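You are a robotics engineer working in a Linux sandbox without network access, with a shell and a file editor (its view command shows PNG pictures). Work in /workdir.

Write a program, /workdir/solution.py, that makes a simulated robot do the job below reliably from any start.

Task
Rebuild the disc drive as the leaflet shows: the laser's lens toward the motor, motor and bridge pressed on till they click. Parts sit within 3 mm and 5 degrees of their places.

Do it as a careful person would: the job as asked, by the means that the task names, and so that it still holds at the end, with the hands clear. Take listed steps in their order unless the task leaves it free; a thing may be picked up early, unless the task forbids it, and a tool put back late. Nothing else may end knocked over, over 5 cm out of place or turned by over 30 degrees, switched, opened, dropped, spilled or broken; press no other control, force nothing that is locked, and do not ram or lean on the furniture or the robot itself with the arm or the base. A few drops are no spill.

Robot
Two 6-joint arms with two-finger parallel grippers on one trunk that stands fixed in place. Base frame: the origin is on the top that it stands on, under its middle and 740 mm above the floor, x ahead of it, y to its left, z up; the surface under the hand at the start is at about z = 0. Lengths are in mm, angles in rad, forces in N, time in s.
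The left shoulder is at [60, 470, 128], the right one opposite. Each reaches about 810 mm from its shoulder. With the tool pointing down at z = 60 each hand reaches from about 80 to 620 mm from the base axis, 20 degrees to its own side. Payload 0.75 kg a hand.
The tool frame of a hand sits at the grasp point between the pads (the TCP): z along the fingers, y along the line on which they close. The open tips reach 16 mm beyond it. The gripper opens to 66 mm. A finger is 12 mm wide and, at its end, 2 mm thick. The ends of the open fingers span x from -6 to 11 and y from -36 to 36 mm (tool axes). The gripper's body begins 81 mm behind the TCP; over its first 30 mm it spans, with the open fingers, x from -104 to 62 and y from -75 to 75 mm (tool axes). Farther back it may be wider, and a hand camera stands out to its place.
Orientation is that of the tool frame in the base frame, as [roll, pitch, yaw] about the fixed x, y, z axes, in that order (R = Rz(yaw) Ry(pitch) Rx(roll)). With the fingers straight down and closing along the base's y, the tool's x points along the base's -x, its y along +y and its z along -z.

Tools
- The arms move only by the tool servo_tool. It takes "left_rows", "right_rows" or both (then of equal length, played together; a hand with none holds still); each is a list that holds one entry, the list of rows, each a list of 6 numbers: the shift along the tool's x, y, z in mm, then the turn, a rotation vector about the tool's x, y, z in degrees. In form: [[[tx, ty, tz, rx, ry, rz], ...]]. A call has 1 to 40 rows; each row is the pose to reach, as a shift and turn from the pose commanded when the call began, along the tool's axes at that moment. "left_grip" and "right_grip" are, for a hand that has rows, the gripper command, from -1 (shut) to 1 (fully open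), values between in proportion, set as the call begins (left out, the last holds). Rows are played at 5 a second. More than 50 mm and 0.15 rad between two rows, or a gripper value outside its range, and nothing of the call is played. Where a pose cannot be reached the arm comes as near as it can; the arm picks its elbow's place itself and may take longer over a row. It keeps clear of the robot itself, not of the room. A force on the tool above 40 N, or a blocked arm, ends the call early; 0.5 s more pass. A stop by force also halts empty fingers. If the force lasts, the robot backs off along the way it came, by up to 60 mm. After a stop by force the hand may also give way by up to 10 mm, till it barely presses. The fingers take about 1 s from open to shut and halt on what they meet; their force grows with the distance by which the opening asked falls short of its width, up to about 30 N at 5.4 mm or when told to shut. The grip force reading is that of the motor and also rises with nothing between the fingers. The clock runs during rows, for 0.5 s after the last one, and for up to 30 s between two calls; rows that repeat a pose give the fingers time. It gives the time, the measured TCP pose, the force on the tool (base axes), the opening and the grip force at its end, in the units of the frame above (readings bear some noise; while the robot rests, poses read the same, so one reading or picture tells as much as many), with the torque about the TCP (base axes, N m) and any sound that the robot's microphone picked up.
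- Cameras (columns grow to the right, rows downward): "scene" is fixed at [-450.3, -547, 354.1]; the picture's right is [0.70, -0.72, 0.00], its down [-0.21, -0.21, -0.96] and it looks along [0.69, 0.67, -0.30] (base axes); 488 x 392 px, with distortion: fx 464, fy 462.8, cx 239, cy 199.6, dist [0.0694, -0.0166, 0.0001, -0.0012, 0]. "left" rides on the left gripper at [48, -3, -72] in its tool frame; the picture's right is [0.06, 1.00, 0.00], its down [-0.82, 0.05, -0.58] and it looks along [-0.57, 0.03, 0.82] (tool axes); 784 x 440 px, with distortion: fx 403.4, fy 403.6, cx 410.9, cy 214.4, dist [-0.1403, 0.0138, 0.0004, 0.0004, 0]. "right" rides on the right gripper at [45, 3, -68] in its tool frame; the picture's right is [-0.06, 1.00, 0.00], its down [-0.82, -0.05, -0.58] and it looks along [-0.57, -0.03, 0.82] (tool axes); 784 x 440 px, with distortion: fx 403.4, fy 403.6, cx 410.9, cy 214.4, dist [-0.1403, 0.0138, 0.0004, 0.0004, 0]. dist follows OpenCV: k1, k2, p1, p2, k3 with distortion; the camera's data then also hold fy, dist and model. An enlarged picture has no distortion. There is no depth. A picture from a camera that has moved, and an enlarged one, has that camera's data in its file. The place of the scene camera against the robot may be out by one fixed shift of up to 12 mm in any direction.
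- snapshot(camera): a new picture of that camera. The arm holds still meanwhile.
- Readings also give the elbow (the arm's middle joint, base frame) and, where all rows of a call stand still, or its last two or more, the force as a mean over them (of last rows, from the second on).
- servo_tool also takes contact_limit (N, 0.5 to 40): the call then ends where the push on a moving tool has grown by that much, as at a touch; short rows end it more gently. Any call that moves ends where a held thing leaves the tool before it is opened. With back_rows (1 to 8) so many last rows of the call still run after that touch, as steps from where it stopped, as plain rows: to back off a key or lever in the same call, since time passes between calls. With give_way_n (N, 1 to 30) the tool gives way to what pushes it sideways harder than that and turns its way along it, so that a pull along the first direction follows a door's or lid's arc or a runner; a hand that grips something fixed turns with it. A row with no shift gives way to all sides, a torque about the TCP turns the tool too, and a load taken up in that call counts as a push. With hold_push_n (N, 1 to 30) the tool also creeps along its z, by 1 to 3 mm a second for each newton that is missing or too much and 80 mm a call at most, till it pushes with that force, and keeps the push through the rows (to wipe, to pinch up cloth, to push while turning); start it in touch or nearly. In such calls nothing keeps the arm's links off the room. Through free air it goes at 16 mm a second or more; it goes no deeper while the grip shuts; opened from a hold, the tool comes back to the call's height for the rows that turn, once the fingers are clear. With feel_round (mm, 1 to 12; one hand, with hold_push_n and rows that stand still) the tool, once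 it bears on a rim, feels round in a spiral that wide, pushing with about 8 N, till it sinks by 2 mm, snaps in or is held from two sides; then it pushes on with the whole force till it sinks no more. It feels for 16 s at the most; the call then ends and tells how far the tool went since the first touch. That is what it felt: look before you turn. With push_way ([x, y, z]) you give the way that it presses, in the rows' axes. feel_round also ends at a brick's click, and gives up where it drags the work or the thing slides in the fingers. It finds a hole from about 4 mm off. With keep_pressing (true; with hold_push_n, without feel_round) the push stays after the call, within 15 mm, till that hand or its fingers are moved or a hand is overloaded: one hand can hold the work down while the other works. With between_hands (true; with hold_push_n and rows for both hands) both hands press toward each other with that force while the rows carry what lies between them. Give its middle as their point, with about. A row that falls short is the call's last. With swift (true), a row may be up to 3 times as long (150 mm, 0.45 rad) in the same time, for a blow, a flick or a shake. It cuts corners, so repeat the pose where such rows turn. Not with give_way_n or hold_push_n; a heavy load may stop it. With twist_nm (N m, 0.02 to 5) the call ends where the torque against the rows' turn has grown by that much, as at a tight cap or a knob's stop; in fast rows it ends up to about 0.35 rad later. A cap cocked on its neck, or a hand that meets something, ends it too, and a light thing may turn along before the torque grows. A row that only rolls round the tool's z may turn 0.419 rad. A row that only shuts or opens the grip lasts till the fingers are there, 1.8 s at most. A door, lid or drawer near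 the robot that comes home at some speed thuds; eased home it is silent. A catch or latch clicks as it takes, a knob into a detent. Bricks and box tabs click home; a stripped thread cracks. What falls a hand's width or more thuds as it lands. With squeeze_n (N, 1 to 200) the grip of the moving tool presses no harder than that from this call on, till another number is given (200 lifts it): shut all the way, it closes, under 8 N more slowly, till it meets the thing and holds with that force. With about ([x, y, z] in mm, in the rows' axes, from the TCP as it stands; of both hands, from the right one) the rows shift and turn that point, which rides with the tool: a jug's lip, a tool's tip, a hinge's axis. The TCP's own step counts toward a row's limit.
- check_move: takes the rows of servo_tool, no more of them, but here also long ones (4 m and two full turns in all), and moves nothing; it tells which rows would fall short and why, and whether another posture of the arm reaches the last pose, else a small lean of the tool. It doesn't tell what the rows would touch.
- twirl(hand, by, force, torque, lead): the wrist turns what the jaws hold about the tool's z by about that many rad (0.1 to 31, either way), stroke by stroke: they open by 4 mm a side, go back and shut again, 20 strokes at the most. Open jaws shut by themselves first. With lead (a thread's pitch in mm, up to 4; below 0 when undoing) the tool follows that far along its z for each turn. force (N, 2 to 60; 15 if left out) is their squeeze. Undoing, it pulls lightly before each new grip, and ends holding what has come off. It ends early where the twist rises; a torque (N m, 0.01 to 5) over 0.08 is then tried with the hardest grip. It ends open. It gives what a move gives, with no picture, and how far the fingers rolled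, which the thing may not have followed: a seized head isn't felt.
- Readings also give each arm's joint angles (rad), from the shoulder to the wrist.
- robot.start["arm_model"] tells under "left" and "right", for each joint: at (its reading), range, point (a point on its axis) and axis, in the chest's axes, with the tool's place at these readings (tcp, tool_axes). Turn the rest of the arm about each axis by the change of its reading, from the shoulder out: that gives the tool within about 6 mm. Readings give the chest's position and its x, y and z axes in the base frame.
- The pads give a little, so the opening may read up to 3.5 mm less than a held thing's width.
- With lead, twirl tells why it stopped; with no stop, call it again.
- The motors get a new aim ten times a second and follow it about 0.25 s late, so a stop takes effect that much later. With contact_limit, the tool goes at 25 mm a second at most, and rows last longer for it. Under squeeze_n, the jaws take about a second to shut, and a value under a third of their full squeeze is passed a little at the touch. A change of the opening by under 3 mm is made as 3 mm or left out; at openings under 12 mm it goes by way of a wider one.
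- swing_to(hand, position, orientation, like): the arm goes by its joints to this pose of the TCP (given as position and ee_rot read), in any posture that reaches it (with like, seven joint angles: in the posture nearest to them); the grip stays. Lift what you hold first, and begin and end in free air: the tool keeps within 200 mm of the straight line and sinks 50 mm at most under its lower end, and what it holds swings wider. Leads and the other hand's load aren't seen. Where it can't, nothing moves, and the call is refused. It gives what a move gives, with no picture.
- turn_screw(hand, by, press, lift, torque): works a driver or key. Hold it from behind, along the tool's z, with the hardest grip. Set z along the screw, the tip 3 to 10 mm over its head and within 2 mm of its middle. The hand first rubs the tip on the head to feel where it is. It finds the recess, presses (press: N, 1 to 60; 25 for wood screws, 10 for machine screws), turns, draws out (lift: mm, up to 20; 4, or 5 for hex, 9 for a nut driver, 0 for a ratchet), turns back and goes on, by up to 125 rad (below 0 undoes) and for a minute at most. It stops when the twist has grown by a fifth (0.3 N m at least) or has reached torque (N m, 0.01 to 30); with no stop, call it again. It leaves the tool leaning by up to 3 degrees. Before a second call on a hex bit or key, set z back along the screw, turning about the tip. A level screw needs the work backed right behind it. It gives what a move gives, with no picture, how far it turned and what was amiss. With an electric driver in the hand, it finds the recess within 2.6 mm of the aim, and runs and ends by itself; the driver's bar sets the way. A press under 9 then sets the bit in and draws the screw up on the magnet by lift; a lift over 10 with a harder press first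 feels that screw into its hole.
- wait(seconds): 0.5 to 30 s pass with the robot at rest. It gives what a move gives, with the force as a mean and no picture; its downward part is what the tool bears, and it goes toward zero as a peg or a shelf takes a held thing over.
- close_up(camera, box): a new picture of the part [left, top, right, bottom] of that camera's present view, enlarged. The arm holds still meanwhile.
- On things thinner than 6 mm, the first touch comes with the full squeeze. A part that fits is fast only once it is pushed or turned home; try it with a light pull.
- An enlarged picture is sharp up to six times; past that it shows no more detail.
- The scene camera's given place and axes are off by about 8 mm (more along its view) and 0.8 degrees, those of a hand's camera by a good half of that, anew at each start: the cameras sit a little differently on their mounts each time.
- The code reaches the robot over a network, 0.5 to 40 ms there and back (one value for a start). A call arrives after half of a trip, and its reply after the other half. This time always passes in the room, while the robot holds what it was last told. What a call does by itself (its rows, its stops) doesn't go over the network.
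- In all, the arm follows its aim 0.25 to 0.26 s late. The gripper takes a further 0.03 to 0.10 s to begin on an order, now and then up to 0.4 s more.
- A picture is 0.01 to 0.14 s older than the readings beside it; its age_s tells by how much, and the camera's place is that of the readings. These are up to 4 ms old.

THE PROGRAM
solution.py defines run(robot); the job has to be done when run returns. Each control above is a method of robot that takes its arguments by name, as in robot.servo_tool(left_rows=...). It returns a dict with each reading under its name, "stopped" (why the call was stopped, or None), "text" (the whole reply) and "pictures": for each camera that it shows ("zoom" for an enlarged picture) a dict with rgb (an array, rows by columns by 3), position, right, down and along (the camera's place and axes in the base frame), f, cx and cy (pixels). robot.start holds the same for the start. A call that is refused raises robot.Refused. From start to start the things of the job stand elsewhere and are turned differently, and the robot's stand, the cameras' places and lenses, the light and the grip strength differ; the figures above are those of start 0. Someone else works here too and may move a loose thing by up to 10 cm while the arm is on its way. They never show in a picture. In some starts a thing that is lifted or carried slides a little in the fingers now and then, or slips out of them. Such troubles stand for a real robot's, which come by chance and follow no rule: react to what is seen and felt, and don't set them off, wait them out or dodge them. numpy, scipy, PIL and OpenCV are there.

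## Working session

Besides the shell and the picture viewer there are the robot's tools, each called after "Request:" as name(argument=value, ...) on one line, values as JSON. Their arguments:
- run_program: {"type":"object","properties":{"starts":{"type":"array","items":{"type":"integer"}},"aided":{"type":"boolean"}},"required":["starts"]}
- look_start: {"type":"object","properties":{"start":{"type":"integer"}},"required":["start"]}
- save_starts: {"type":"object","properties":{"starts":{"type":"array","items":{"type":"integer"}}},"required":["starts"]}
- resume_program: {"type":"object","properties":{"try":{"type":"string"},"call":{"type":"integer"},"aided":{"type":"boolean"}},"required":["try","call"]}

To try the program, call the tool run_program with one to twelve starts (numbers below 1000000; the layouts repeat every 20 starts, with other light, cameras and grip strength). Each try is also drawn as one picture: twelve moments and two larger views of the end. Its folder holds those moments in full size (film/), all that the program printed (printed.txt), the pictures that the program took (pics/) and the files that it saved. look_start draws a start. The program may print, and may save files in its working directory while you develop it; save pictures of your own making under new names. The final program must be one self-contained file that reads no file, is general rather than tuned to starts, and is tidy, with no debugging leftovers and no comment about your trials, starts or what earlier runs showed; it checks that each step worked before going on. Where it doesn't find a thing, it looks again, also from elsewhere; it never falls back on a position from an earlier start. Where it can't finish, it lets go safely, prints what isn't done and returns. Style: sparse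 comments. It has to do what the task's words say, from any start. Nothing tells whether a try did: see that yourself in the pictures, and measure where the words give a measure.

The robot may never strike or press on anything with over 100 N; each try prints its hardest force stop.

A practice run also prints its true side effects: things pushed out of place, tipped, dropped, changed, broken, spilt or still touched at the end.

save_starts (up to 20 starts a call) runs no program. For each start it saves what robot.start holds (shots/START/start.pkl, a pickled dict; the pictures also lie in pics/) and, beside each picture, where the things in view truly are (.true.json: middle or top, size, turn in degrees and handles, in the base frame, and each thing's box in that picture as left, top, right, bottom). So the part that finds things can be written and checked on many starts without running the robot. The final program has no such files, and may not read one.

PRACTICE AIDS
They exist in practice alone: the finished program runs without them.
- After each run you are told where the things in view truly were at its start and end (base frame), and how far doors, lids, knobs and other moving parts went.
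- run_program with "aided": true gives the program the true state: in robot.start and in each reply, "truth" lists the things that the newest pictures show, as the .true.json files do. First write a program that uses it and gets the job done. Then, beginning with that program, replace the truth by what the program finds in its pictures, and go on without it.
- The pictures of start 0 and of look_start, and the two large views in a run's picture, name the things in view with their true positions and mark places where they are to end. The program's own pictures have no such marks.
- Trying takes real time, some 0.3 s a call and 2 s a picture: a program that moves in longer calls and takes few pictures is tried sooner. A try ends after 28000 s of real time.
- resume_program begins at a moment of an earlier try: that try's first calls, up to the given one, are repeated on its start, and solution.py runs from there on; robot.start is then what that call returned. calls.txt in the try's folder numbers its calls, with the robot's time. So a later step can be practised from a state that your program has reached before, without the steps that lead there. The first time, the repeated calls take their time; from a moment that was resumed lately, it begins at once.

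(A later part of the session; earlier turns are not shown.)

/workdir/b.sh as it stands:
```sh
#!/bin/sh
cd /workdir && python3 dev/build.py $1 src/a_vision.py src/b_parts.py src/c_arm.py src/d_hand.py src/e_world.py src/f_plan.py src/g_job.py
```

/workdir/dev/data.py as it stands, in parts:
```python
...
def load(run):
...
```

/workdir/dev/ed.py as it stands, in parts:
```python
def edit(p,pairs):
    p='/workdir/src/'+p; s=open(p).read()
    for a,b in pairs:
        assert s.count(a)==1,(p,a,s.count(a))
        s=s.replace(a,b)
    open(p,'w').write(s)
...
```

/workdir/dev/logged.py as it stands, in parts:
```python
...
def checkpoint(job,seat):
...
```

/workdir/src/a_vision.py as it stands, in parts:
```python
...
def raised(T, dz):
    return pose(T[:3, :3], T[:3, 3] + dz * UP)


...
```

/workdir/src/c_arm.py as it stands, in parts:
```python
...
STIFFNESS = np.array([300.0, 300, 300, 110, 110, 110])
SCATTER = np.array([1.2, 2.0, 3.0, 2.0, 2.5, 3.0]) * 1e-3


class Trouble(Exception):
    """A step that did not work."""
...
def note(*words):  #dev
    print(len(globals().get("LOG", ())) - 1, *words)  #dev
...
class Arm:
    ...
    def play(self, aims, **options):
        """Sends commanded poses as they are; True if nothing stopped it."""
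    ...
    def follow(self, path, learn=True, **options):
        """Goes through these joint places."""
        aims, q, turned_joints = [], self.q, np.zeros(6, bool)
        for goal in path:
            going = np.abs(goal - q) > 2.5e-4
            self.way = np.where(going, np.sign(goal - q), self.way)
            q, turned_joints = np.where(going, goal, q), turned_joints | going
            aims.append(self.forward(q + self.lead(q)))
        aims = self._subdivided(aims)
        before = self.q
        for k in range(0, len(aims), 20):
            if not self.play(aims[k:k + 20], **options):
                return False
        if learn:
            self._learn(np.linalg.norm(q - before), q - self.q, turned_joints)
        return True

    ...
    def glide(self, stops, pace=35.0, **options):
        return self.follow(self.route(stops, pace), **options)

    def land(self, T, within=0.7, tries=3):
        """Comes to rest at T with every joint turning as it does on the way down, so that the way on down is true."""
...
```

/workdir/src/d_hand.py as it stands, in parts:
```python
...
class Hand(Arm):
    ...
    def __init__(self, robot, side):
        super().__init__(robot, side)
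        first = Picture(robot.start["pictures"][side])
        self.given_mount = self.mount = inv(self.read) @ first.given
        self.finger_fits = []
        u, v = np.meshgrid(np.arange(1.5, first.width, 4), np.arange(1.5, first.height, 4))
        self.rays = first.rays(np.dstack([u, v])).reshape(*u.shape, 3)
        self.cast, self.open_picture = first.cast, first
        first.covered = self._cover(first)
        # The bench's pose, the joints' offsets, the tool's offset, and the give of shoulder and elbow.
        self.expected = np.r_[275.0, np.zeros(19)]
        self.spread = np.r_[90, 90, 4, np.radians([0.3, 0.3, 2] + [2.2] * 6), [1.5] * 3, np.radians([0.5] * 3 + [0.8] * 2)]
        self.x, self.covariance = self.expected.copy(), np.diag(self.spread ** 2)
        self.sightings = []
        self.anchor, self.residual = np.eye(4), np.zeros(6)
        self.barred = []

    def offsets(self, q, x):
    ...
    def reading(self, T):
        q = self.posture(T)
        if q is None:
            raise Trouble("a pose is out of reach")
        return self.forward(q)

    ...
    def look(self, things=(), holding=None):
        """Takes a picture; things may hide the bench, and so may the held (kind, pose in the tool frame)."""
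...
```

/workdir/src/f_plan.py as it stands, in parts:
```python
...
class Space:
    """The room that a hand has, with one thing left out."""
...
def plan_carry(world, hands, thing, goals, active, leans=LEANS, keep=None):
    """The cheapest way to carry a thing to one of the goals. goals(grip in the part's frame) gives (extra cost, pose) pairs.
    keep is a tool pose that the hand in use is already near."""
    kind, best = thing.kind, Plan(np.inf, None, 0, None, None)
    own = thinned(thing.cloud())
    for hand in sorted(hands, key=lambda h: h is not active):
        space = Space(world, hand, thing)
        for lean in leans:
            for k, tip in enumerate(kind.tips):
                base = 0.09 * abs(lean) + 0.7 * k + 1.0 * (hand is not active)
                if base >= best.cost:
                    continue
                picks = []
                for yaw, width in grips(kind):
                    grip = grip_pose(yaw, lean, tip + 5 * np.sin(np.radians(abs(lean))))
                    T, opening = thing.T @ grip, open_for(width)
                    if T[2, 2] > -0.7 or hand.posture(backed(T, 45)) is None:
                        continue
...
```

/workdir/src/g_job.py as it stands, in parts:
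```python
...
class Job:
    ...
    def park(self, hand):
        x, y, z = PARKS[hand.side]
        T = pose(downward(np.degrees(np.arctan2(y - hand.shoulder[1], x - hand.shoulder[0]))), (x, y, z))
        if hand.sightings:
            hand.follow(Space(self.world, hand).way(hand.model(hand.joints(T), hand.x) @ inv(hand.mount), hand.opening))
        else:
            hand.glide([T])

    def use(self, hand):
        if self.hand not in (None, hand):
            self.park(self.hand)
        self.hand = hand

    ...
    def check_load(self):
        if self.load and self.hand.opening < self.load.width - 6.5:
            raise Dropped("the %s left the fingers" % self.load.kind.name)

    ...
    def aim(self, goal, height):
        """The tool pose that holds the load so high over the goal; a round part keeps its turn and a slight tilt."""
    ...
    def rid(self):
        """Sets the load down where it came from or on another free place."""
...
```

```bash
cd /workdir; cat src/g_job.py
```

```text
from f_plan import *

# ---------------------------------------------------------------- the job

NUDGES = [(0, 0), (0, 0), (1, 0), (-1, 0), (0, 1), (0, -1)]
HARDEST_PRESS = 35.0


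class Dropped(Trouble):
    """The part has left the fingers."""


class Load:
    """A part in the fingers, at G in the tool frame."""

    def __init__(self, thing, G, width):
        self.thing, self.kind, self.G, self.width = thing, thing.kind, G, width
        self.origin, self.score = thing.T, 0.65


def misplacement(kind, T, goal):
    """How far a part is from its goal: sideways, upward (mm), and its turn (degrees)."""
    x = gap(T, goal)
    return np.hypot(*x[:2]), x[2], tilt(T) if kind.round else np.degrees(np.linalg.norm(x[3:]))


class Job:
    def __init__(self, robot):
        self.hands = [Hand(robot, side) for side in ("left", "right")]
        self.world = World()
        self.seats = leaflet_steps()
        self.hand, self.load = None, None
        self.survey = Survey(self.world, np.array([-40.0, -90.0]), 300)

    # ---- moving and looking

    def park(self, hand):
        x, y, z = PARKS[hand.side]
        T = pose(downward(np.degrees(np.arctan2(y - hand.shoulder[1], x - hand.shoulder[0]))), (x, y, z))
        if hand.sightings:
            hand.follow(Space(self.world, hand).way(hand.model(hand.joints(T), hand.x) @ inv(hand.mount), hand.opening))
        else:
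            hand.glide([T])

    def use(self, hand):
        if self.hand not in (None, hand):
            self.park(self.hand)
        self.hand = hand

    def travel(self, T, opening=None):
        hand, load = self.hand, self.load
        if opening and opening < hand.opening - 3:
            hand.grip(opening, 2)
        space = Space(self.world, hand, load and load.thing)
        if not hand.follow(space.way(T, hand.opening, load and box_planes(load.kind, load.G), 28.0 if load else 38.0)):
            note("stopped", hand.stopped)  #dev
            self.check_load()
            hand.glide([raised(hand.read, 25)])
            raise Trouble("the arm was stopped on its way")
        self.check_load()
        if opening and opening > hand.opening + 3:
            hand.grip(opening, 2)

    def check_load(self):
        if self.load and self.hand.opening < self.load.width - 6.5:
            raise Dropped("the %s left the fingers" % self.load.kind.name)

    def look(self):
        load = self.load
        return self.hand.look(self.world.others(load and load.thing), load and (load.kind, load.G))

    def scan(self, T, inside=False):
        self.travel(T, 66)
        view = self.look()
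        self.world.review(view)
        self.world.notice(view, inside)
        self.survey.saw(view)

    def calibrate(self, hand):
        """Finds the chassis, then views it from other sides to learn how this arm's readings are off."""
        self.use(hand)
        inward = -60.0 if hand.side == "left" else 60.0
        for shift in ((0, 0), (60, 0), (-60, 0), (0, 60), (0, -60)):
            hand.glide([hand.reading(hand.viewpoint(np.array([*shift, 10.0]), downward(inward, 8), 330, 18))])
            view = self.look()
            if view.anchored:
                break
        else:
            raise Trouble("the chassis was not found")
        self.world.trim_leaflet(view)
        for turn, lean, distance in ((-55, 5, 260), (70, 8, 230)):
            target = np.array([0, -inward, 10])
            views = [hand.viewpoint(target, downward(inward + np.sign(inward) * k * turn, lean), distance) for k in (1, 0.6, 0.3)]
            space = Space(self.world, hand)
            for T in views:
                if np.isfinite(space.strain(T)) and space.clearance(T, 66) > 30:
                    self.scan(T)
                    break

    def search(self, wanted, views, inside=False, hands=None):
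        """Looks at what has not been seen yet until wanted() holds."""
        for _ in range(views):
            if wanted():
                break
            gain, hand, T = self.survey.next_view(hands or self.hands, self.hand)
            note("search", round(gain, 1), hand and hand.side, hand and T[:3, 3].round(), [k.name for k in self.world.missing()])  #dev
            if hand is None:
                break
            self.use(hand)
            try:
                self.scan(T, inside)
            except Trouble:
                hand.bar(T)

    def loose(self, kind):
        return [t for t in self.world.things if t.kind is kind and not t.seat]

    def lose(self, thing, spread):
        """The thing is somewhere round where it was."""
        if thing in self.world.things:
            self.world.things.remove(thing)
        self.survey = Survey(self.world, thing.middle(), spread)

    def find(self, kind):
        self.search(lambda: any(t.quality > 0.45 for t in self.loose(kind)), 12, inside=True)
        if not self.loose(kind):
            self.survey, self.world.duds = Survey(self.world, np.zeros(3), 250), []
            raise Trouble("no %s was found" % kind.name)
        return min(self.loose(kind), key=lambda t: (t.quality < 0.5, t.failures, tilt(t.T) > 15, np.linalg.norm(t.middle())))

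    # ---- taking

    def plan(self, thing, seat, keep=None):
        """A plan to the seat if there is a fair one, else to a free place on the board."""
        plan = plan_carry(self.world, self.hands, thing, seat_goals(seat), self.hand, keep=keep) if tilt(thing.T) < 55 else None
        if plan is None or plan.cost > 14:
            leans = (0, 20, -20, 35, -35, 50, -50, 58, -58) + ((80, -80, 110, -110, 145, -145, 180) if tilt(thing.T) > 60 else ())
            other = plan_carry(self.world, self.hands, thing, resting_goals(self.world, thing), self.hand, leans, keep)
            if plan is None or other.cost + 8 < plan.cost:
                plan, seat = other, None
        if plan.hand is None:
            raise Trouble("the %s can't be reached" % thing.kind.name)
        plan.seat = seat
        note("plan", plan.hand.side, "cost %.1f" % plan.cost, "seat" if seat else "rest", "tool", plan.pick[:3, 3].round(), plan.pick[:3, 2].round(2), plan.pick[:3, 0].round(2))  #dev
        return plan

    def inspect(self, thing, reach):
        """A close look at a loose thing; False if it is not there."""
        view, world = self.look(), self.world
        seen = world.recognise(view, thing.kind, thing.middle(), reach, thing)
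        if seen.quality < 0.6:
            seen = better(seen, world.judge(view, thing.kind, thing.T, belief(4, 5), world.hiders(view, thing), thorough=True))
        seen = world.settled(view, seen, thing)
        note("inspect", thing.kind.name, describe(seen), "moved", (seen.middle() - thing.middle()).round(1))  #dev
        if seen.quality > 0.36 or (seen.edges > 0.66 and seen.colours > 0.08):
            thing.T, thing.quality = seen.T, max(seen.quality, 0.51)
            world.review(view, thing)
            return True
        world.duds.append((thing.kind, thing.middle()))
        self.lose(thing, 110)
        world.notice(view)
        self.survey.saw(view)
        return False

    def approach(self, thing, seat):
        """Brings a hand over the thing, with a plan that rests on a close look."""
        plan = self.plan(thing, seat)
        for _ in range(5):
            self.use(plan.hand)
            over = backed(plan.pick, 45)
            self.travel(over, open_for(plan.width))
            if not self.inspect(thing, 35 if thing.kind.large else 20):
                raise Trouble("the %s is not where it was seen" % thing.kind.name)
            width, plan = plan.width, self.plan(thing, seat, plan.pick)
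            x = gap(backed(plan.pick, 45), over)
            if plan.hand is self.hand and plan.width == width and np.linalg.norm(x[:3]) < 14 and np.linalg.norm(x[3:]) < 0.15:
                if self.hand.allows([self.hand.posture(plan.pick)]):
                    return plan
                self.hand.bar(plan.pick)
                plan = self.plan(thing, seat)
        raise Trouble("the %s could not be approached" % thing.kind.name)

    def take(self, thing, plan):
        hand, kind = self.hand, thing.kind
        hand.glide([hand.reading(backed(plan.pick, d)) for d in (28, 16)], 10.0)
        hand.glide([hand.reading(plan.pick)], 4.0, learn=False, contact_limit=14)
        for corrections in range(3):
            miss = gap(hand.tool(), plan.pick)[:3]
            note("take miss", miss.round(1), hand.stopped, hand.force)  #dev
            if corrections == 2 or hand.stopped or (miss[2] < 1.5 and np.hypot(*miss[:2]) < 1.5):
                break
            hand.carry_on(np.r_[-miss, 0, 0, 0], 4.0)
        if miss[2] < 4:
            G = inv(hand.tool()) @ thing.T
            hand.grip(0, 8, squeeze_n=kind.squeeze)
            note("gripped", hand.opening, hand.grip_force)  #dev
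            if plan.width - 6 < hand.opening < plan.width + 3:
                G[1, 3] -= apply(G, kind.shape.centre)[1]
                self.load = Load(thing, G, plan.width)
                hand.glide([hand.reading(raised(hand.tool(), 14))], 6.0)
                return self.check_load()
            hand.grip(open_for(plan.width), squeeze_n=200)
        hand.glide([backed(hand.read, 30)], 10.0)
        raise Trouble("the fingers missed the %s" % kind.name)

    # ---- putting

    def sight_load(self, view):
        """Finds the part in the fingers, where it may have slid or swung, and gives its pose on the bench."""
        hand, load, kind = self.hand, self.load, self.load.kind
        shape, to_camera = kind.shape, inv(hand.mount)
        prior = turned(belief([2.5, 0.7, 2.5], [1.5, 4, 6 if kind.round else 1.5]), to_camera)
        depths = (0,) if kind.round else kind.depths
        fit = fittest(locate(view.picture, shape, G, prior, 16, (), 2, depths) for G in kind.phases(to_camera @ load.G))
        if fit.score < load.score - 0.1:
            swings = [pose(about_y(np.radians(a)), TIP + [0, 0, sunk]) @ pose(p=-TIP) for sunk in (0, 5) for a in (
                range(-24, 25, 6) if kind.large else range(-96, 97, 12))]
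            other = fittest(locate(view.picture, shape, to_camera @ swing @ load.G, prior / 2, 30, (), 1) for swing in swings)
            other = fittest(locate(view.picture, shape, G, prior, 6, (), 1, depths) for G in kind.phases(other.T))
            fit = other if other.merit > fit.merit + 0.05 else fit
        note("in hand", load.kind.name, "score %.2f m %.2f n %d" % (fit.score, fit.merit, fit.count), "change", (gap(hand.mount @ fit.T, load.G) * [1, 1, 1, 57, 57, 57]).round(1), "open", hand.opening, view.anchored)  #dev
        NOTES.append(("hand", len(LOG) - 1, load.kind.name, fit.T, view.camera, fit.score, hand.mount, hand.opening))  #dev
        if fit.score > 0.35:
            load.G = hand.mount @ fit.T
        load.score = max(fit.score, 0.5)
        return hand.tool() @ load.G

    def sight_seat(self, view, seat):
        """Where the seat is in this view: the part that carries it has some play."""
        if seat.base:
            base, guess = seat.base, view.back @ seat.base.T
            hiders = self.world.hiders(view, base.part) + [(self.load.kind.shape, inv(self.hand.mount) @ self.load.G, 1.0)]
            fit = refine(view.picture, base.kind.shape, guess, guess, turned(belief([0.8, 0.8, 0.4], 0.4), view.back), hiders, (7, 4, 2.5, 1.8))
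            note("base", round(fit.score, 2), fit.count, (gap(view.camera @ fit.T, base.T) * [1, 1, 1, 57, 57, 57]).round(1))  #dev
            if fit.score > 0.5 and fit.count > 50:
                return view.camera @ fit.T @ inv(base.T) @ seat.T
        return seat.T

    def aim(self, goal, height):
        """The tool pose that holds the load so high over the goal; a round part keeps its turn and a slight tilt."""
        load = self.load
        if load.kind.round:
            M = self.hand.tool() @ load.G
            righting = unit(np.cross(M[:3, 2], UP)) * np.radians(max(tilt(M) - 1.5, 0))
            goal = pose(rot(righting) @ M[:3, :3], goal[:3, 3])
        return raised(goal, height) @ inv(load.G)

    def line_up(self, seat, height, nudge, tightness):
        """Brings the load straight over its seat; tightness is what the plan took the pose at the seat to cost."""
        hand, kind = self.hand, seat.kind
        space = Space(self.world, hand, self.load.thing)
        for k in range(6):
            view = self.look()
            M = self.sight_load(view)
            goal = pose(p=(*nudge, 0)) @ self.sight_seat(view, seat)
            aside, up, turn = misplacement(kind, M, goal)
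            note("line up", (M[:3, 3] - goal[:3, 3]).round(1), "turn %.1f" % turn)  #dev
            if tilt(M) > 30 or space.cost(self.aim(goal, 0), loosened(self.load.width), 4, 45) > tightness + 15:
                raise Trouble("the %s has shifted in the fingers" % kind.name)
            slack = 1 + 0.2 * k
            if aside < 0.7 * slack and abs(up - height) < 3 and turn < (0.6 if kind.large else 3.0) * slack and k:
                break
            hand.land(hand.reading(self.aim(goal, height)))
            self.check_load()

    def lower(self, seat, height):
        """Goes straight down with the load; True if it has then sunk into its seat about so far."""
        hand = self.hand
        drop = (hand.tool() @ self.load.G)[2, 3] - seat.T[2, 3] - height
        hand.carry_on(gap(hand.reading(raised(hand.tool(), -drop)), hand.read), 2.5, contact_limit=18)
        self.check_load()
        M = self.sight_load(self.look())
        aside, up, turn = misplacement(seat.kind, M, seat.T)
        note("lowered to", height, (M[:3, 3] - seat.T[:3, 3]).round(1), "turn %.1f" % turn, "force", hand.force, hand.stopped and hand.stopped[:20])  #dev
        return aside < 2.8 and up < max(height + 4, 3.5 if seat.clicks else 0)

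    def clicked(self):
        return bool(self.hand.sounds) and self.hand.sounds[-1] != "pop"

    def press(self):
        """Presses down harder and harder until it clicks, and eases off again."""
        hand = self.hand
        middle, top, force = self.load.G[:3, 3], hand.tool()[2, 3], 3.0
        while not self.clicked() and hand.force[2] < HARDEST_PRESS and force < 60 and hand.tool()[2, 3] > top - 7 and not hand.stopped:
            force += np.clip((HARDEST_PRESS - hand.force[2]) / 3, 2, 4)
            hand.bear(force, middle)
            note("press", round(force), round(hand.tool()[2, 3] - top, 1), hand.force, hand.stopped)  #dev
        hand.bear(2.0, middle)
        return self.clicked()

    def insert(self, seat, tightness):
        hand, unclicked = self.hand, 0
        hand.sounds = []
        for nudge in np.array(NUDGES) * (1.0 if seat.base else 1.6):
            self.line_up(seat, seat.depth + 3.5, nudge, tightness)
            if (seat.depth < 10 or self.lower(seat, seat.depth - 8)) and self.lower(seat, -1.5):
                hand.stopped = None
                if not seat.clicks or self.press():
                    return
                unclicked += 1
            hand.glide([hand.reading(raised(hand.tool(), seat.T[2, 3] + seat.depth + 8 - (hand.tool() @ self.load.G)[2, 3]))], 5.0)
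            self.check_load()
            if unclicked == 2:
                raise Trouble("the %s would not click" % seat.kind.name)
        raise Trouble("the %s would not go in" % seat.kind.name)

    def release(self):
        hand, load = self.hand, self.load
        load.thing.T = hand.tool() @ load.G
        hand.grip(loosened(load.width), 4, squeeze_n=200)
        self.load = None
        clear = raised(hand.tool(), 24)
        hand.glide([hand.reading(clear), hand.reading(backed(clear, 20))], np.array([8.0, 14.0]))

    def put_down(self, goal):
        """Sets the load down on a free place."""
        hand, load = self.hand, self.load
        cloud = load.kind.shape.cloud
        floor = apply(goal, cloud)[:, 2].min()
        self.travel(raised(goal, 16) @ inv(load.G))
        lowest = apply(self.sight_load(self.look()), cloud)[:, 2].min()
        hand.glide([hand.reading(raised(hand.tool(), floor + 0.5 - lowest))], 4.0, learn=False, contact_limit=14)
        self.release()
        self.inspect(load.thing, 25)

    def sits(self, view, seat, thing):
        seen = self.world.judge(view, seat.kind, seat.T, belief([2, 2, 1.5], [1.5, 1.5, 4]), self.world.hiders(view, thing), thorough=True)
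        aside, up, turn = misplacement(seat.kind, seen.T, seat.T)
        note("verify", seat.kind.name, describe(seen), "off", (seen.T[:3, 3] - seat.T[:3, 3]).round(1))  #dev
        NOTES.append(("seat", len(LOG) - 1, seat.kind.name, view.back @ seen.T, view.camera, seen.quality, self.hand.mount, self.hand.opening))  #dev
        return seen.edges > 0.5 and seen.colours > 0.05 and aside < 2.5 and up < 2.5 and turn < 5

    def fit(self, seat):
        thing = self.find(seat.kind)
        thing.failures += 1
        plan = self.approach(thing, seat)
        self.take(thing, plan)
        if not plan.seat:
            thing.failures -= 1
            return self.put_down(plan.goal)
        place = plan.goal @ inv(self.load.G)
        self.travel(raised(place, seat.depth + 12))
        self.insert(seat, min(Space(self.world, self.hand, thing).cost(place, loosened(plan.width), 4, 45), 30))
        self.release()
        if not self.sits(self.look(), seat, thing) or (seat.clicks and not self.clicked()):
            self.inspect(thing, 20)
            raise Trouble("the %s does not sit right" % seat.kind.name)
        thing.T, thing.seat, seat.part = seat.T, seat, thing

    def rid(self):
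        """Sets the load down where it came from or on another free place."""
        hand, load = self.hand, self.load
        space, grip = Space(self.world, hand, load.thing), inv(load.G)
        goals = resting_goals(self.world, load.thing)(grip)
        if (np.abs(load.origin[:2, 3]) > [90, 100]).any() and tilt(hand.tool() @ load.G) < 30 and tilt(load.origin) < 3:
            goals.append((-2.0, load.origin))
        costs = np.array([extra + space.cost(goal @ grip, loosened(load.width), 4, 45) for extra, goal in goals])
        for k in np.argsort(costs)[:4]:
            try:
                if self.load and np.isfinite(costs[k]):
                    self.put_down(goals[k][1])
            except Dropped:
                return
            except Trouble as trouble:
                print("trouble:", trouble)

    def recover(self, trouble):
        """Leaves the hand empty and in free air."""
        print("trouble:", trouble)
        hand, load = self.hand, self.load
        if load and not isinstance(trouble, Dropped):
            self.rid()
        if self.load:
            load.thing.T = hand.tool() @ load.G
            self.load = None
            self.lose(load.thing, 130)
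            hand.grip(loosened(load.width), 3, squeeze_n=200)
            hand.glide([raised(hand.read, 30)], 10.0)

    def prepare(self):
        left, right = self.hands
        self.park(right)
        self.calibrate(left)
        self.search(lambda: not {DECK, BRIDGE, CLAMP} & set(self.world.missing(0.42)), 2, hands=[left])
        self.calibrate(right)
        self.search(lambda: not self.world.missing(0.42), 7)
        for t in self.world.things: note("known", t.kind.name, describe(t))  #dev

    def notice_pops(self):
        """A pop tells that the part last pressed on has come off again."""
        pressed = [seat for seat in self.seats if seat.clicks and seat.part]
        for hand in self.hands:
            if pressed and hand.sounds[-1:] == ["pop"]:
                pressed[-1].part.seat, pressed[-1].part = None, None
            hand.sounds = []

    def assemble(self):
        tries = {seat: 0 for seat in self.seats}
        while True:
            seat = next((seat for seat in self.seats if not seat.part), None)
            if seat is None or tries[seat] == 8:
                return
            if not tries[seat]: checkpoint(self, seat)  #dev
            tries[seat] += 1
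            try:
                self.fit(seat)
            except Trouble as trouble:
                self.recover(trouble)
            self.notice_pops()

    def finish(self):
        """Takes the hand clear and tells what is not done."""
        try:
            self.park(self.hand)
        except Trouble:
            self.hand.glide([raised(self.hand.read, 40)])
        undone = [seat.kind.name for seat in self.seats if not seat.part]
        print("not fitted: " + ", ".join(undone) if undone else "the drive is rebuilt")


def run(robot):
    job = Job(robot)
    if RESUME: job = restored(robot)  #dev
    try:
        if RESUME: job.prepare = lambda: None  #dev
        job.prepare()
        job.assemble()
    except Trouble as trouble:
        print("trouble:", trouble)
    job.finish()
```

```bash
cd /workdir; ls runs | tail -12; for r in runs/014*; do echo $r; grep -c "^[0-9]* bench" $r/printed.txt; grep "in hand" $r/printed.txt | grep -c False; grep "^[0-9]* bench" $r/printed.txt | awk '{print $5}' | sort -n | head -8 | tr '\n' ' '; echo; done; cat dev/build.py; cat dev/ed.py; cat dev/p.sh
```

```text
009_start4
010_start1
010_start4
010_start8
011_start4
012_start4
013_start1
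013_start6
014_start102
014_start105
014_start107
014_start110
runs/014_start102
81
0
0.56 0.56 0.58 0.61 0.61 0.61 0.61 0.61 
runs/014_start105
92
0
0.46 0.51 0.54 0.57 0.57 0.57 0.58 0.58 
runs/014_start107
324
45
0.02 0.07 0.07 0.07 0.07 0.07 0.08 0.08 
runs/014_start110
93
1
0.51 0.56 0.57 0.58 0.59 0.61 0.62 0.62 
"""build.py [final] files... : joins the modules into solution.py"""
import sys,re
args=sys.argv[1:]; final=args[0]=='final'; args=args[final:]
state=args.pop(0) if args[0].endswith('.bin') else None
out=[]
for f in args:
    s=open(f).read()
    s=re.sub(r'^from [a-z]_\w+ import \*\n+','',s,flags=re.M)
    if final: s=re.sub(r'^.*#dev$\n','',s,flags=re.M)
    out.append(s.strip('\n'))
s='\n\n\n'.join(out)+'\n'
if not final: s+=open('/workdir/dev/logged.py').read()
if state:
    import base64; s=s.replace('RESUME=None','RESUME=%r'%base64.b85encode(open(state,'rb').read()))
open('/workdir/solution.py','w').write(s); compile(s,'solution.py','exec'); print(len(s.splitlines()),'lines')
def edit(p,pairs):
    p='/workdir/src/'+p; s=open(p).read()
    for a,b in pairs:
        assert s.count(a)==1,(p,a,s.count(a))
        s=s.replace(a,b)
    open(p,'w').write(s)
def between(p,a,b,new):
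    p='/workdir/src/'+p; s=open(p).read(); assert s.count(a)==1,(a,s.count(a))
    i=s.index(a); j=s.index(b,i+1) if b else len(s)
    open(p,'w').write(s[:i]+new+s[j:])
#!/bin/sh
# p.sh RUN from to : the notes of a run between two calls
grep -v " bench \| spot \| fingers " /workdir/runs/$1*/printed.txt | awk -v a=${2:-0} -v b=${3:-9999} '{ if ($1+0>0) n=$1+0; if (n>=a && n<=b) print }' | sed 's/  */ /g; s/\[ /[/g' | cut -c1-${4:-150}
```

```bash
cd /workdir/dev; cat > e1.py <<'EOF'
from ed import *
edit('c_arm.py',[
("SCATTER = np.array([1.2, 2.0, 3.0, 2.0, 2.5, 3.0]) * 1e-3\n","SCATTER = np.array([1.2, 2.0, 3.0, 2.0, 2.5, 3.0]) * 1e-3\nBEARING = 11.0\n"),
("""            if not self.play(aims[k:k + 20], **options):
                return False
""","""            if self.play(aims[k:k + 20], **options) and self.force[2] > BEARING:
                self.stopped = "it bears on something"
            if self.stopped:
                return False
"""),
])
edit('d_hand.py',[("        self.barred = []\n","        self.barred, self.faults = [], 0\n")])
edit('f_plan.py',[("0.7 * k + 1.0 * (hand is not active)","0.7 * k + 1.0 * (hand is not active) + 2.0 * hand.faults")])
edit('g_job.py',[
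("""        space = Space(self.world, hand, self.load.thing)
        for k in range(6):
            view = self.look()
""","""        space, blind, bumps = Space(self.world, hand, self.load.thing), 0, 0
        for k in range(6):
            view = self.look()
            blind = 0 if view.anchored else blind + 1
            if blind == 3 or bumps == 2:
                raise Trouble("the %s could not be lined up" % kind.name)
"""),
("""            if aside < 0.7 * slack and abs(up - height) < 3 and turn < (0.6 if kind.large else 3.0) * slack and k:
                break
            hand.land(hand.reading(self.aim(goal, height)))
            self.check_load()
""","""            if aside < 0.7 * slack and abs(up - height) < 3 and turn < (0.6 if kind.large else 3.0) * slack and k and not blind:
                break
            if not hand.land(hand.reading(self.aim(goal, height))):
                note("bump", hand.stopped, hand.force)  #dev
                bumps += 1
                hand.glide([raised(hand.read, 8)], 5.0)
            self.check_load()
"""),
("""        if load and not isinstance(trouble, Dropped):
            self.rid()
""","""        if not isinstance(trouble, (Dropped, Gone)):
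            hand.faults += 1
        if load and not isinstance(trouble, Dropped):
            self.rid()
"""),
('''class Load:
''','''class Gone(Trouble):
    """A part is not where it was."""


class Load:
'''),
('raise Trouble("the %s is not where it was seen"','raise Gone("the %s is not where it was seen"'),
('raise Trouble("no %s was found"','raise Gone("no %s was found"'),
("""            if not tries[seat]: checkpoint(self, seat)  #dev
""","""            if not tries[seat]: checkpoint(self, seat)  #dev
            if sum(tries.values()) - sum(t > 0 for t in tries.values()) > 12: return  #dev
            for hand in self.hands:
                hand.faults *= tries[seat] > 0
"""),
("""        try:
            self.park(self.hand)
        except Trouble:
            self.hand.glide([raised(self.hand.read, 40)])
""","""        try:
            self.use(None)
        except Trouble:
            self.hand.glide([raised(self.hand.read, 40)])
"""),
])
EOF
python3 e1.py; cd ..; ./b.sh; cat dev/logged.py
```

```text
1948 lines


import pickle as _pickle, time as _time, traceback as _tb
class _Logged:
    def __init__(s,robot):
        s._r=robot; s.start=robot.start; s.Refused=robot.Refused; s._log=[('start',{},s._slim(robot.start))]; s._n=0
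    def _slim(s,r):
        d={k:v for k,v in r.items() if k!='pictures'}
        d['pictures']={c:{k:v for k,v in p.items() if k!='rgb'} for c,p in r.get('pictures',{}).items()}
        return d
    def __getattr__(s,name):
        def f(**kw):
            r=getattr(s._r,name)(**kw); s._log.append((name,kw,s._slim(r))); return r
        return f
NOTES=[]
RESUME=None
import io as _io, zlib as _zlib, base64 as _b64
def _t():
    return [r['time_s'] for _,_,r in LOG if 'time_s' in r][-1]
def checkpoint(job,seat):
    print(len(LOG)-1,'=====',seat.kind.name,'t',_t())
    class P(_pickle.Pickler):
        def persistent_id(s,o):
            if isinstance(o,_Logged): return 'robot'
            if isinstance(o,Kind): return 'kind:'+o.name
            if isinstance(o,Picture): return 'picture:'+[h.side for h in job.hands if h.open_picture is o][0]
            if isinstance(o,type) and globals().get(o.__name__) is o: return 'class:'+o.__name__
    pics={h.side:{k:v for k,v in vars(h.open_picture).items() if k not in('rgb','tone','_slopes')} for h in job.hands}
    f=_io.BytesIO(); _pickle.dump((len(LOG)-1,pics),f); P(f,2).dump(job)
    open('state_%d.bin'%(len(LOG)-1),'wb').write(_zlib.compress(f.getvalue()))
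def restored(robot):
    f=_io.BytesIO(_zlib.decompress(_b64.b85decode(RESUME))); n,pics=_pickle.load(f)
    class U(_pickle.Unpickler):
        def persistent_load(s,i):
            if i=='robot': return robot
            a,b=i.split(':')
            if a=='kind': return [k for k in KINDS if k.name==b][0]
            if a=='class': return globals()[b]
            p=Picture.__new__(Picture); vars(p).update(pics[b]); return p
    job=U(f).load(); LOG[:0]=[('pad',{},{'time_s':0,'pictures':{}})]*n
    for old,new in zip(job.seats,leaflet_steps()):
        for k,v in vars(new).items():
            if k!='part': setattr(old,k,v)
    return job
_run=run
def run(robot):
    robot=_Logged(robot); t0=_time.time(); c0=_time.process_time()
    global LOG; LOG=robot._log
    try: _run(robot)
    except Exception: print(_tb.format_exc()[-1500:])
    finally:
        _pickle.dump(robot._log,open('log.pkl','wb')); _pickle.dump(NOTES,open('notes.pkl','wb'))
        print('calls',len(robot._log),'pics',sum(n in('snapshot','close_up') for n,_,_ in robot._log),'real',round(_time.time()-t0),'cpu',round(_time.process_time()-c0),'began',round(t0)%100000)
```

Request:
run_program(starts=[100,103,104,106,127,108,109,111,112,113,114,115])

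```text
start 100: the program ran to its end; ended at 742 s after 470 calls; force stops 0; side effects: none; picture: runs/015_start100/film.png
truly, at the start (base frame, mm): rubber damper middle [259.0, -247.0, 14.0], turned 83.0 degrees; rubber damper middle [389.0, -226.0, 7.0], turned -83.0 degrees; rubber damper middle [132.0, -186.0, 14.0], turned 75.0 degrees; rubber damper middle [32.0, -327.0, 6.0], turned -173.0 degrees; laser deck middle [175.0, 258.0, 22.0], turned -90.0 degrees; laser block middle [164.0, -288.0, 16.0], turned 39.0 degrees; large gear middle [324.0, -106.0, 17.0], turned -45.0 degrees; small gear middle [335.0, -244.0, 17.0], turned 28.0 degrees; disc clamp middle [182.0, 341.0, 19.0], turned 160.0 degrees; spindle motor middle [217.0, -131.0, 18.0], turned -120.0 degrees; clamp bridge middle [310.0, 248.0, 22.0], turned -90.0 degrees; drive leaflet middle [492.0, 28.0, 133.0], turned -90.0 degrees; drive chassis middle [225.0, 28.0, 34.0], turned -90.0 degrees; drive board middle [225.0, 28.0, 8.0], turned -90.0 degrees
truly, at the end (base frame, mm): rubber damper middle [177.0, 70.0, 17.0], turned 82.0 degrees; rubber damper middle [177.0, 29.0, 17.0], turned -54.0 degrees; rubber damper middle [273.0, 30.0, 17.0], turned -111.0 degrees; laser deck middle [226.0, 50.0, 28.0], turned -90.0 degrees; laser block middle [251.0, 50.0, 34.0], turned -90.0 degrees; large gear middle [179.0, -18.0, 20.0], turned -67.0 degrees; small gear middle [210.0, -18.0, 20.0], turned 42.0 degrees; disc clamp middle [206.0, 50.0, 59.0], turned -167.0 degrees; spindle motor middle [206.0, 49.0, 37.0], turned -121.0 degrees; clamp bridge middle [205.0, 28.0, 56.0], turned -90.0 degrees; yellow cloth middle [299.0, -464.0, 26.0], its own corners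 [[300.0, -482.0, 1.0], [291.0, -358.0, 1.0], [277.0, -543.0, 15.0], [320.0, -577.0, 1.0]], 20% lying open; red power plug middle [240.0, -650.0, 7.0], turned -90.0 degrees; drive leaflet middle [492.0, 28.0, 133.0], turned -90.0 degrees; drive board middle [225.0, 28.0, 8.0], turned -90.0 degrees; drive chassis middle [225.0, 28.0, 34.0], turned -90.0 degrees
317 [ 0.2 -0.1 -0.2]
429 in hand bridge score 0.85 m 0.86 n 488 change [-0.  0. -0. -0.  0.  0.] open 39.1 True
429 line up [-0.  -1.  12.8] turn 0.3
431 bench left 3.2 0.79 322 [-0.1  0.   0.3]
431 in hand bridge score 0.86 m 0.87 n 488 change [ 0. -0. -0.  0.  0. -0.] open 39.1 True
431 line up [ 0.8 -0.2 12.2] turn 0.3
433 bench left 3.1 0.76 306 [ 0.2 -0.1 -0.4]
433 in hand bridge score 0.86 m 0.86 n 488 change [ 0.1  0.  -0.  -0.1  0.   0. ] open 39.1 True
433 lowered to -1.5 [-0.6 -0.4  1.3] turn 0.1 force [-0.8  1.   7.8] None
434 press 7 -0.2 [-1.4  2.  11.2] None
435 press 11 -0.3 [-0.9 -0.2 12.3] None
436 press 15 -0.5 [-0.7 -0.3 17.1] None
437 heard snap
437 press 19 -0.6 [-1.1  1.5 19.2] None
441 bench left 3.0 0.8 707 [ 0.7  0.1 -0.4]
441 verify bridge [-20.3  -0.2  49.5] yaw -0.1 tilt 0.3 q 0.55 (e 0.81 m 0.83 c 0.45) off [-0.3 -0.2 -0.5]
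441 ===== disc clamp t 703.0
441 plan left cost 2.0 seat tool [-41. 312.  37.] [-0.01  0.   -1.  ] [-0.66  0.75  0.01]
445 bench left 3.0 0.58 500 [-2.2 -1.3 -1.3]
445 inspect disc clamp [-43.5 313.    8.1] yaw -3.1 tilt 0.9 q 0.69 (e 0.81 m 0.82 c 0.73) moved [-0.9 -0.9  0.6]
445 plan left cost 0.3 seat tool [-42. 310.  38.] [ 0.01  0.01 -1.  ] [-0.67  0.74  0.  ]
448 take miss [-0.2 -1.6  0.6] None [ 0.2 -0.2  3.1]
449 take miss [-0.8 -0.9 -0.6] None [ 0.  -0.9  3.1]
450 gripped 16.4 33.2
456 bench left 3.1 0.64 431 [-1.  -0.9  0.1]
456 in hand disc clamp score 0.84 m 0.85 n 174 change [ 0.1 -0.1 -1.6  0.2 -0.2  0. ] open 16.4 True
456 base 0.46 636 [-0.8 -0.   0.2  0.1  1.3  0.1]
456 line up [-2.3  3.  20.8] turn 1.3
460 bench left 3.2 0.62 385 [-0.3 -1.1 -0.3]
460 in hand disc clamp score 0.83 m 0.85 n 174 change [-0.   0.  -0.  -0.1 -0.1 -0. ] open 16.4 True
460 base 0.49 648 [-1.1 -0.6  0.1  0.4  1.4  0.2]
460 line up [ 0.8 -1.7 11. ] turn 1.3
463 bench left 3.2 0.64 387 [-0.1 -0.1 -0.2]
463 in hand disc clamp score 0.84 m 0.86 n 173 change [-0.  0.  0. -0. -0.  0.] open 16.4 True
463 base 0.46 634 [-1.  -0.6 -0.   0.4  1.1  0.2]
463 line up [-0.3 -0.2 11.9] turn 1.4
465 bench left 3.2 0.69 348 [0.1 0.6 0.4]
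465 in hand disc clamp score 0.86 m 0.87 n 173 change [-0.1  0.   0.1  0.  -0.   0. ] open 16.4 True
465 lowered to -1.5 [ 0.2 -0.6  0.3] turn 1.3 force [ 0.3 -0.4 10.2] None
468 bench left 3.0 0.66 513 [-0.8 -1.3 -1.4]
468 verify disc clamp [-19.2  20.7  45.9] yaw -3.7 tilt 0.7 q 0.77 (e 0.85 m 0.86 c 0.81) off [ 0.8 -1.3 -3.1]
the drive is rebuilt
calls 471 pics 118 real 1871 cpu 186 began 75307

start 103: the program ran to its end; ended at 618 s after 403 calls; force stops 0; side effects: none; picture: runs/015_start103/film.png
truly, at the start (base frame, mm): rubber damper middle [237.0, -231.0, 14.0], turned 133.0 degrees; rubber damper middle [441.0, -252.0, 7.0], turned -79.0 degrees; rubber damper middle [73.0, -256.0, 6.0], turned -98.0 degrees; rubber damper middle [165.0, -306.0, 14.0], turned -69.0 degrees; laser deck middle [225.0, 208.0, 22.0], turned -90.0 degrees; laser block middle [370.0, -347.0, 16.0], turned 26.0 degrees; large gear middle [292.0, -171.0, 17.0], turned 79.0 degrees; small gear middle [305.0, -359.0, 17.0], turned 90.0 degrees; disc clamp middle [170.0, 148.0, 19.0], turned -2.0 degrees; spindle motor middle [294.0, -288.0, 18.0], turned -5.0 degrees; clamp bridge middle [360.0, 198.0, 22.0], turned -90.0 degrees; drive chassis middle [275.0, -22.0, 34.0], turned -90.0 degrees; drive board middle [275.0, -22.0, 8.0], turned -90.0 degrees; drive leaflet middle [542.0, -22.0, 133.0], turned -90.0 degrees; yellow cloth middle [349.0, -513.0, 26.0], its own corners [[350.0, -531.0, 1.0], [341.0, -408.0, 1.0], [327.0, -593.0, 15.0], [370.0, -627.0, 1.0]], 20% lying open
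truly, at the end (base frame, mm): rubber damper middle [227.0, -19.0, 17.0], turned -55.0 degrees; rubber damper middle [227.0, 21.0, 17.0], turned -112.0 degrees; laser deck middle [275.0, 0.0, 28.0], turned -90.0 degrees; laser block middle [300.0, 1.0, 34.0], turned -90.0 degrees; large gear middle [229.0, -67.0, 20.0], turned 51.0 degrees; small gear middle [259.0, -67.0, 20.0], turned 124.0 degrees; disc clamp middle [256.0, 1.0, 59.0], turned 46.0 degrees; spindle motor middle [255.0, 0.0, 37.0], turned 11.0 degrees; clamp bridge middle [255.0, -21.0, 56.0], turned -90.0 degrees; yellow cloth middle [349.0, -513.0, 26.0], its own corners [[350.0, -531.0, 1.0], [341.0, -408.0, 1.0], [327.0, -593.0, 15.0], [370.0, -627.0, 1.0]], 20% lying open; red power plug middle [290.0, -700.0, 7.0], turned -90.0 degrees; drive chassis middle [275.0, -21.0, 34.0], turned -90.0 degrees; drive board middle [275.0, -22.0, 8.0], turned -90.0 degrees; drive leaflet middle [542.0, -22.0, 133.0], turned -90.0 degrees
.2
362 bench left 3.5 0.76 294 [-0.2 -0.2 -0.1]
362 in hand bridge score 0.84 m 0.84 n 491 change [-0.  -0.  -0.   0.1  0.   0. ] open 39.1 True
362 line up [ 0.5  1.4 12.9] turn 0.2
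366 bench left 3.4 0.75 293 [ 0.1 -0.2  0.2]
366 in hand bridge score 0.82 m 0.83 n 491 change [ 0.  0. -0. -0.  0.  0.] open 39.1 True
366 line up [ 1.4 -0.3 14. ] turn 0.1
369 bench left 3.3 0.77 270 [-0.1  0.1  0.2]
369 in hand bridge score 0.82 m 0.83 n 491 change [ 0.1  0.  -0.  -0.2  0.2  0. ] open 39.1 True
369 lowered to -1.5 [0.2 0.1 0.9] turn 0.4 force [ 1.5 -1.8  7.3] None
370 press 7 0.1 [ 0.6 -0.2 11.4] None
371 press 11 0.1 [-1.3  1.2 14. ] None
372 press 15 -0.1 [-1.6  3.3 15.4] None
373 heard snap
373 press 19 -0.9 [ 2.2 -5.8 21.3] None
377 bench left 3.1 0.76 678 [ 0.1 -0.2 -0.2]
377 verify bridge [-20.2  -0.1  49.7] yaw -0.4 tilt 0.6 q 0.53 (e 0.79 m 0.81 c 0.45) off [-0.2 -0.1 -0.3]
377 ===== disc clamp t 582.8
377 plan left cost 2.1 seat tool [-105.  168.   38.] [-0.01 -0.   -1.  ] [-0.43  0.9   0.  ]
381 bench left 3.3 0.55 937 [ 0.3  1.2 -1. ]
381 inspect disc clamp [-105.3  169.1    7.3] yaw -2.0 tilt 0.1 q 0.56 (e 0.76 m 0.76 c 0.54) moved [ 1.4 -1.7 -0.9]
381 plan left cost 0.4 seat tool [-104.  167.   37.] [-0.  0. -1.] [-0.47  0.88  0.  ]
384 take miss [ 0.5  1.  -0.1] None [ 0.8 -0.6  3. ]
385 gripped 16.5 33.0
391 shaken 0.58 0.67
391 bench left 3.1 0.67 351 [-2.2 -4.4  0.1]
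391 in hand disc clamp score 0.74 m 0.77 n 165 change [-1.5  0.  -2.   0.2 -0.5 -0. ] open 16.5 True
391 base 0.54 639 [ 0.1  0.3 -0.9 -1.  -1.  -0.2]
391 line up [-0.6 -1.9 22.1] turn 1.2
394 bench left 3.2 0.7 321 [0.3 0.7 0.2]
394 in hand disc clamp score 0.78 m 0.81 n 165 change [-0.1  0.  -0.  -0.  -0.3 -0. ] open 16.5 True
394 base 0.46 602 [-0.9 -0.8 -0.1  0.7  1.2  0.1]
394 line up [-0.2  1.1 10.2] turn 1.1
396 bench left 3.2 0.69 321 [-0.1 -0.2 -0. ]
396 in hand disc clamp score 0.75 m 0.78 n 165 change [-0.   0.   0.  -0.  -0.  -0.1] open 16.5 True
396 base 0.44 599 [-0.9 -0.8 -0.1  0.7  1.3  0.1]
396 line up [-0.6  0.5 11.6] turn 1.2
398 bench left 3.2 0.7 307 [0.3 0.1 0.3]
398 in hand disc clamp score 0.82 m 0.82 n 165 change [-0.   0.   0.1 -0.   0.1 -0.2] open 16.5 True
398 lowered to -1.5 [ 0.  -0.8  0.2] turn 1.0 force [-0.6 -0.3  7.1] None
401 bench left 3.0 0.66 453 [-0.5 -1.  -0.4]
401 verify disc clamp [-19.2  21.2  45.8] yaw -1.0 tilt 1.3 q 0.76 (e 0.86 m 0.86 c 0.79) off [ 0.8 -0.8 -3.2]
the drive is rebuilt
calls 404 pics 94 real 1487 cpu 134 began 75289

start 104: the program ran to its end; ended at 603 s after 386 calls; force stops 0; side effects: none; picture: runs/015_start104/film.png
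truly, at the start (base frame, mm): rubber damper middle [225.0, -153.0, 14.0], turned 62.0 degrees; rubber damper middle [162.0, -194.0, 14.0], turned 1.0 degrees; rubber damper middle [146.0, -275.0, 14.0], turned -154.0 degrees; rubber damper middle [175.0, -350.0, 14.0], turned 138.0 degrees; laser deck middle [225.0, 208.0, 22.0], turned -90.0 degrees; laser block middle [265.0, -316.0, 16.0], turned 33.0 degrees; large gear middle [356.0, -222.0, 17.0], turned 100.0 degrees; small gear middle [412.0, -321.0, 17.0], turned -8.0 degrees; disc clamp middle [200.0, 145.0, 19.0], turned 66.0 degrees; spindle motor middle [149.0, -156.0, 18.0], turned -54.0 degrees; clamp bridge middle [360.0, 198.0, 22.0], turned -90.0 degrees; drive leaflet middle [541.0, -65.0, 133.0], turned -91.0 degrees; drive chassis middle [275.0, -22.0, 34.0], turned -90.0 degrees; drive board middle [275.0, -22.0, 8.0], turned -90.0 degrees; yellow cloth middle [349.0, -513.0, 26.0], its own corners [[350.0, -531.0, 1.0], [341.0, -408.0, 1.0], [327.0, -593.0, 15.0], [370.0, -627.0, 1.0]], 20% lying open
truly, at the end (base frame, mm): rubber damper middle [228.0, -21.0, 17.0], turned 171.0 degrees; laser deck middle [276.0, -1.0, 28.0], turned -90.0 degrees; laser block middle [301.0, -1.0, 34.0], turned -90.0 degrees; large gear middle [230.0, -68.0, 20.0], turned 93.0 degrees; disc clamp middle [256.0, 1.0, 59.0], turned 108.0 degrees; clamp bridge middle [256.0, -22.0, 56.0], turned -90.0 degrees; yellow cloth middle [349.0, -513.0, 26.0], its own corners [[350.0, -531.0, 1.0], [341.0, -408.0, 1.0], [327.0, -593.0, 15.0], [370.0, -627.0, 1.0]], 20% lying open; red power plug middle [290.0, -700.0, 7.0], turned -90.0 degrees; drive board middle [275.0, -22.0, 8.0], turned -90.0 degrees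; drive chassis middle [276.0, -22.0, 34.0], turned -90.0 degrees
 0.2
346 bench left 3.2 0.73 357 [-0.1  0.2  0.2]
346 in hand bridge score 0.80 m 0.83 n 508 change [ 0.1 -0.  -0.  -0.1  0.4 -0. ] open 39.2 True
346 lowered to -1.5 [ 2.3 -0.9  9. ] turn 0.5 force [-1.1  0.5 18.1] None
348 bench left 3.2 0.73 376 [-0.3 -0.1 -0.3]
348 in hand bridge score 0.80 m 0.82 n 508 change [ 0.   0.  -0.1  0.1  0.2  0. ] open 39.2 True
348 line up [ 3.9 -0.9 16.8] turn 0.4
350 bench left 3.2 0.77 371 [0.2 0.  0. ]
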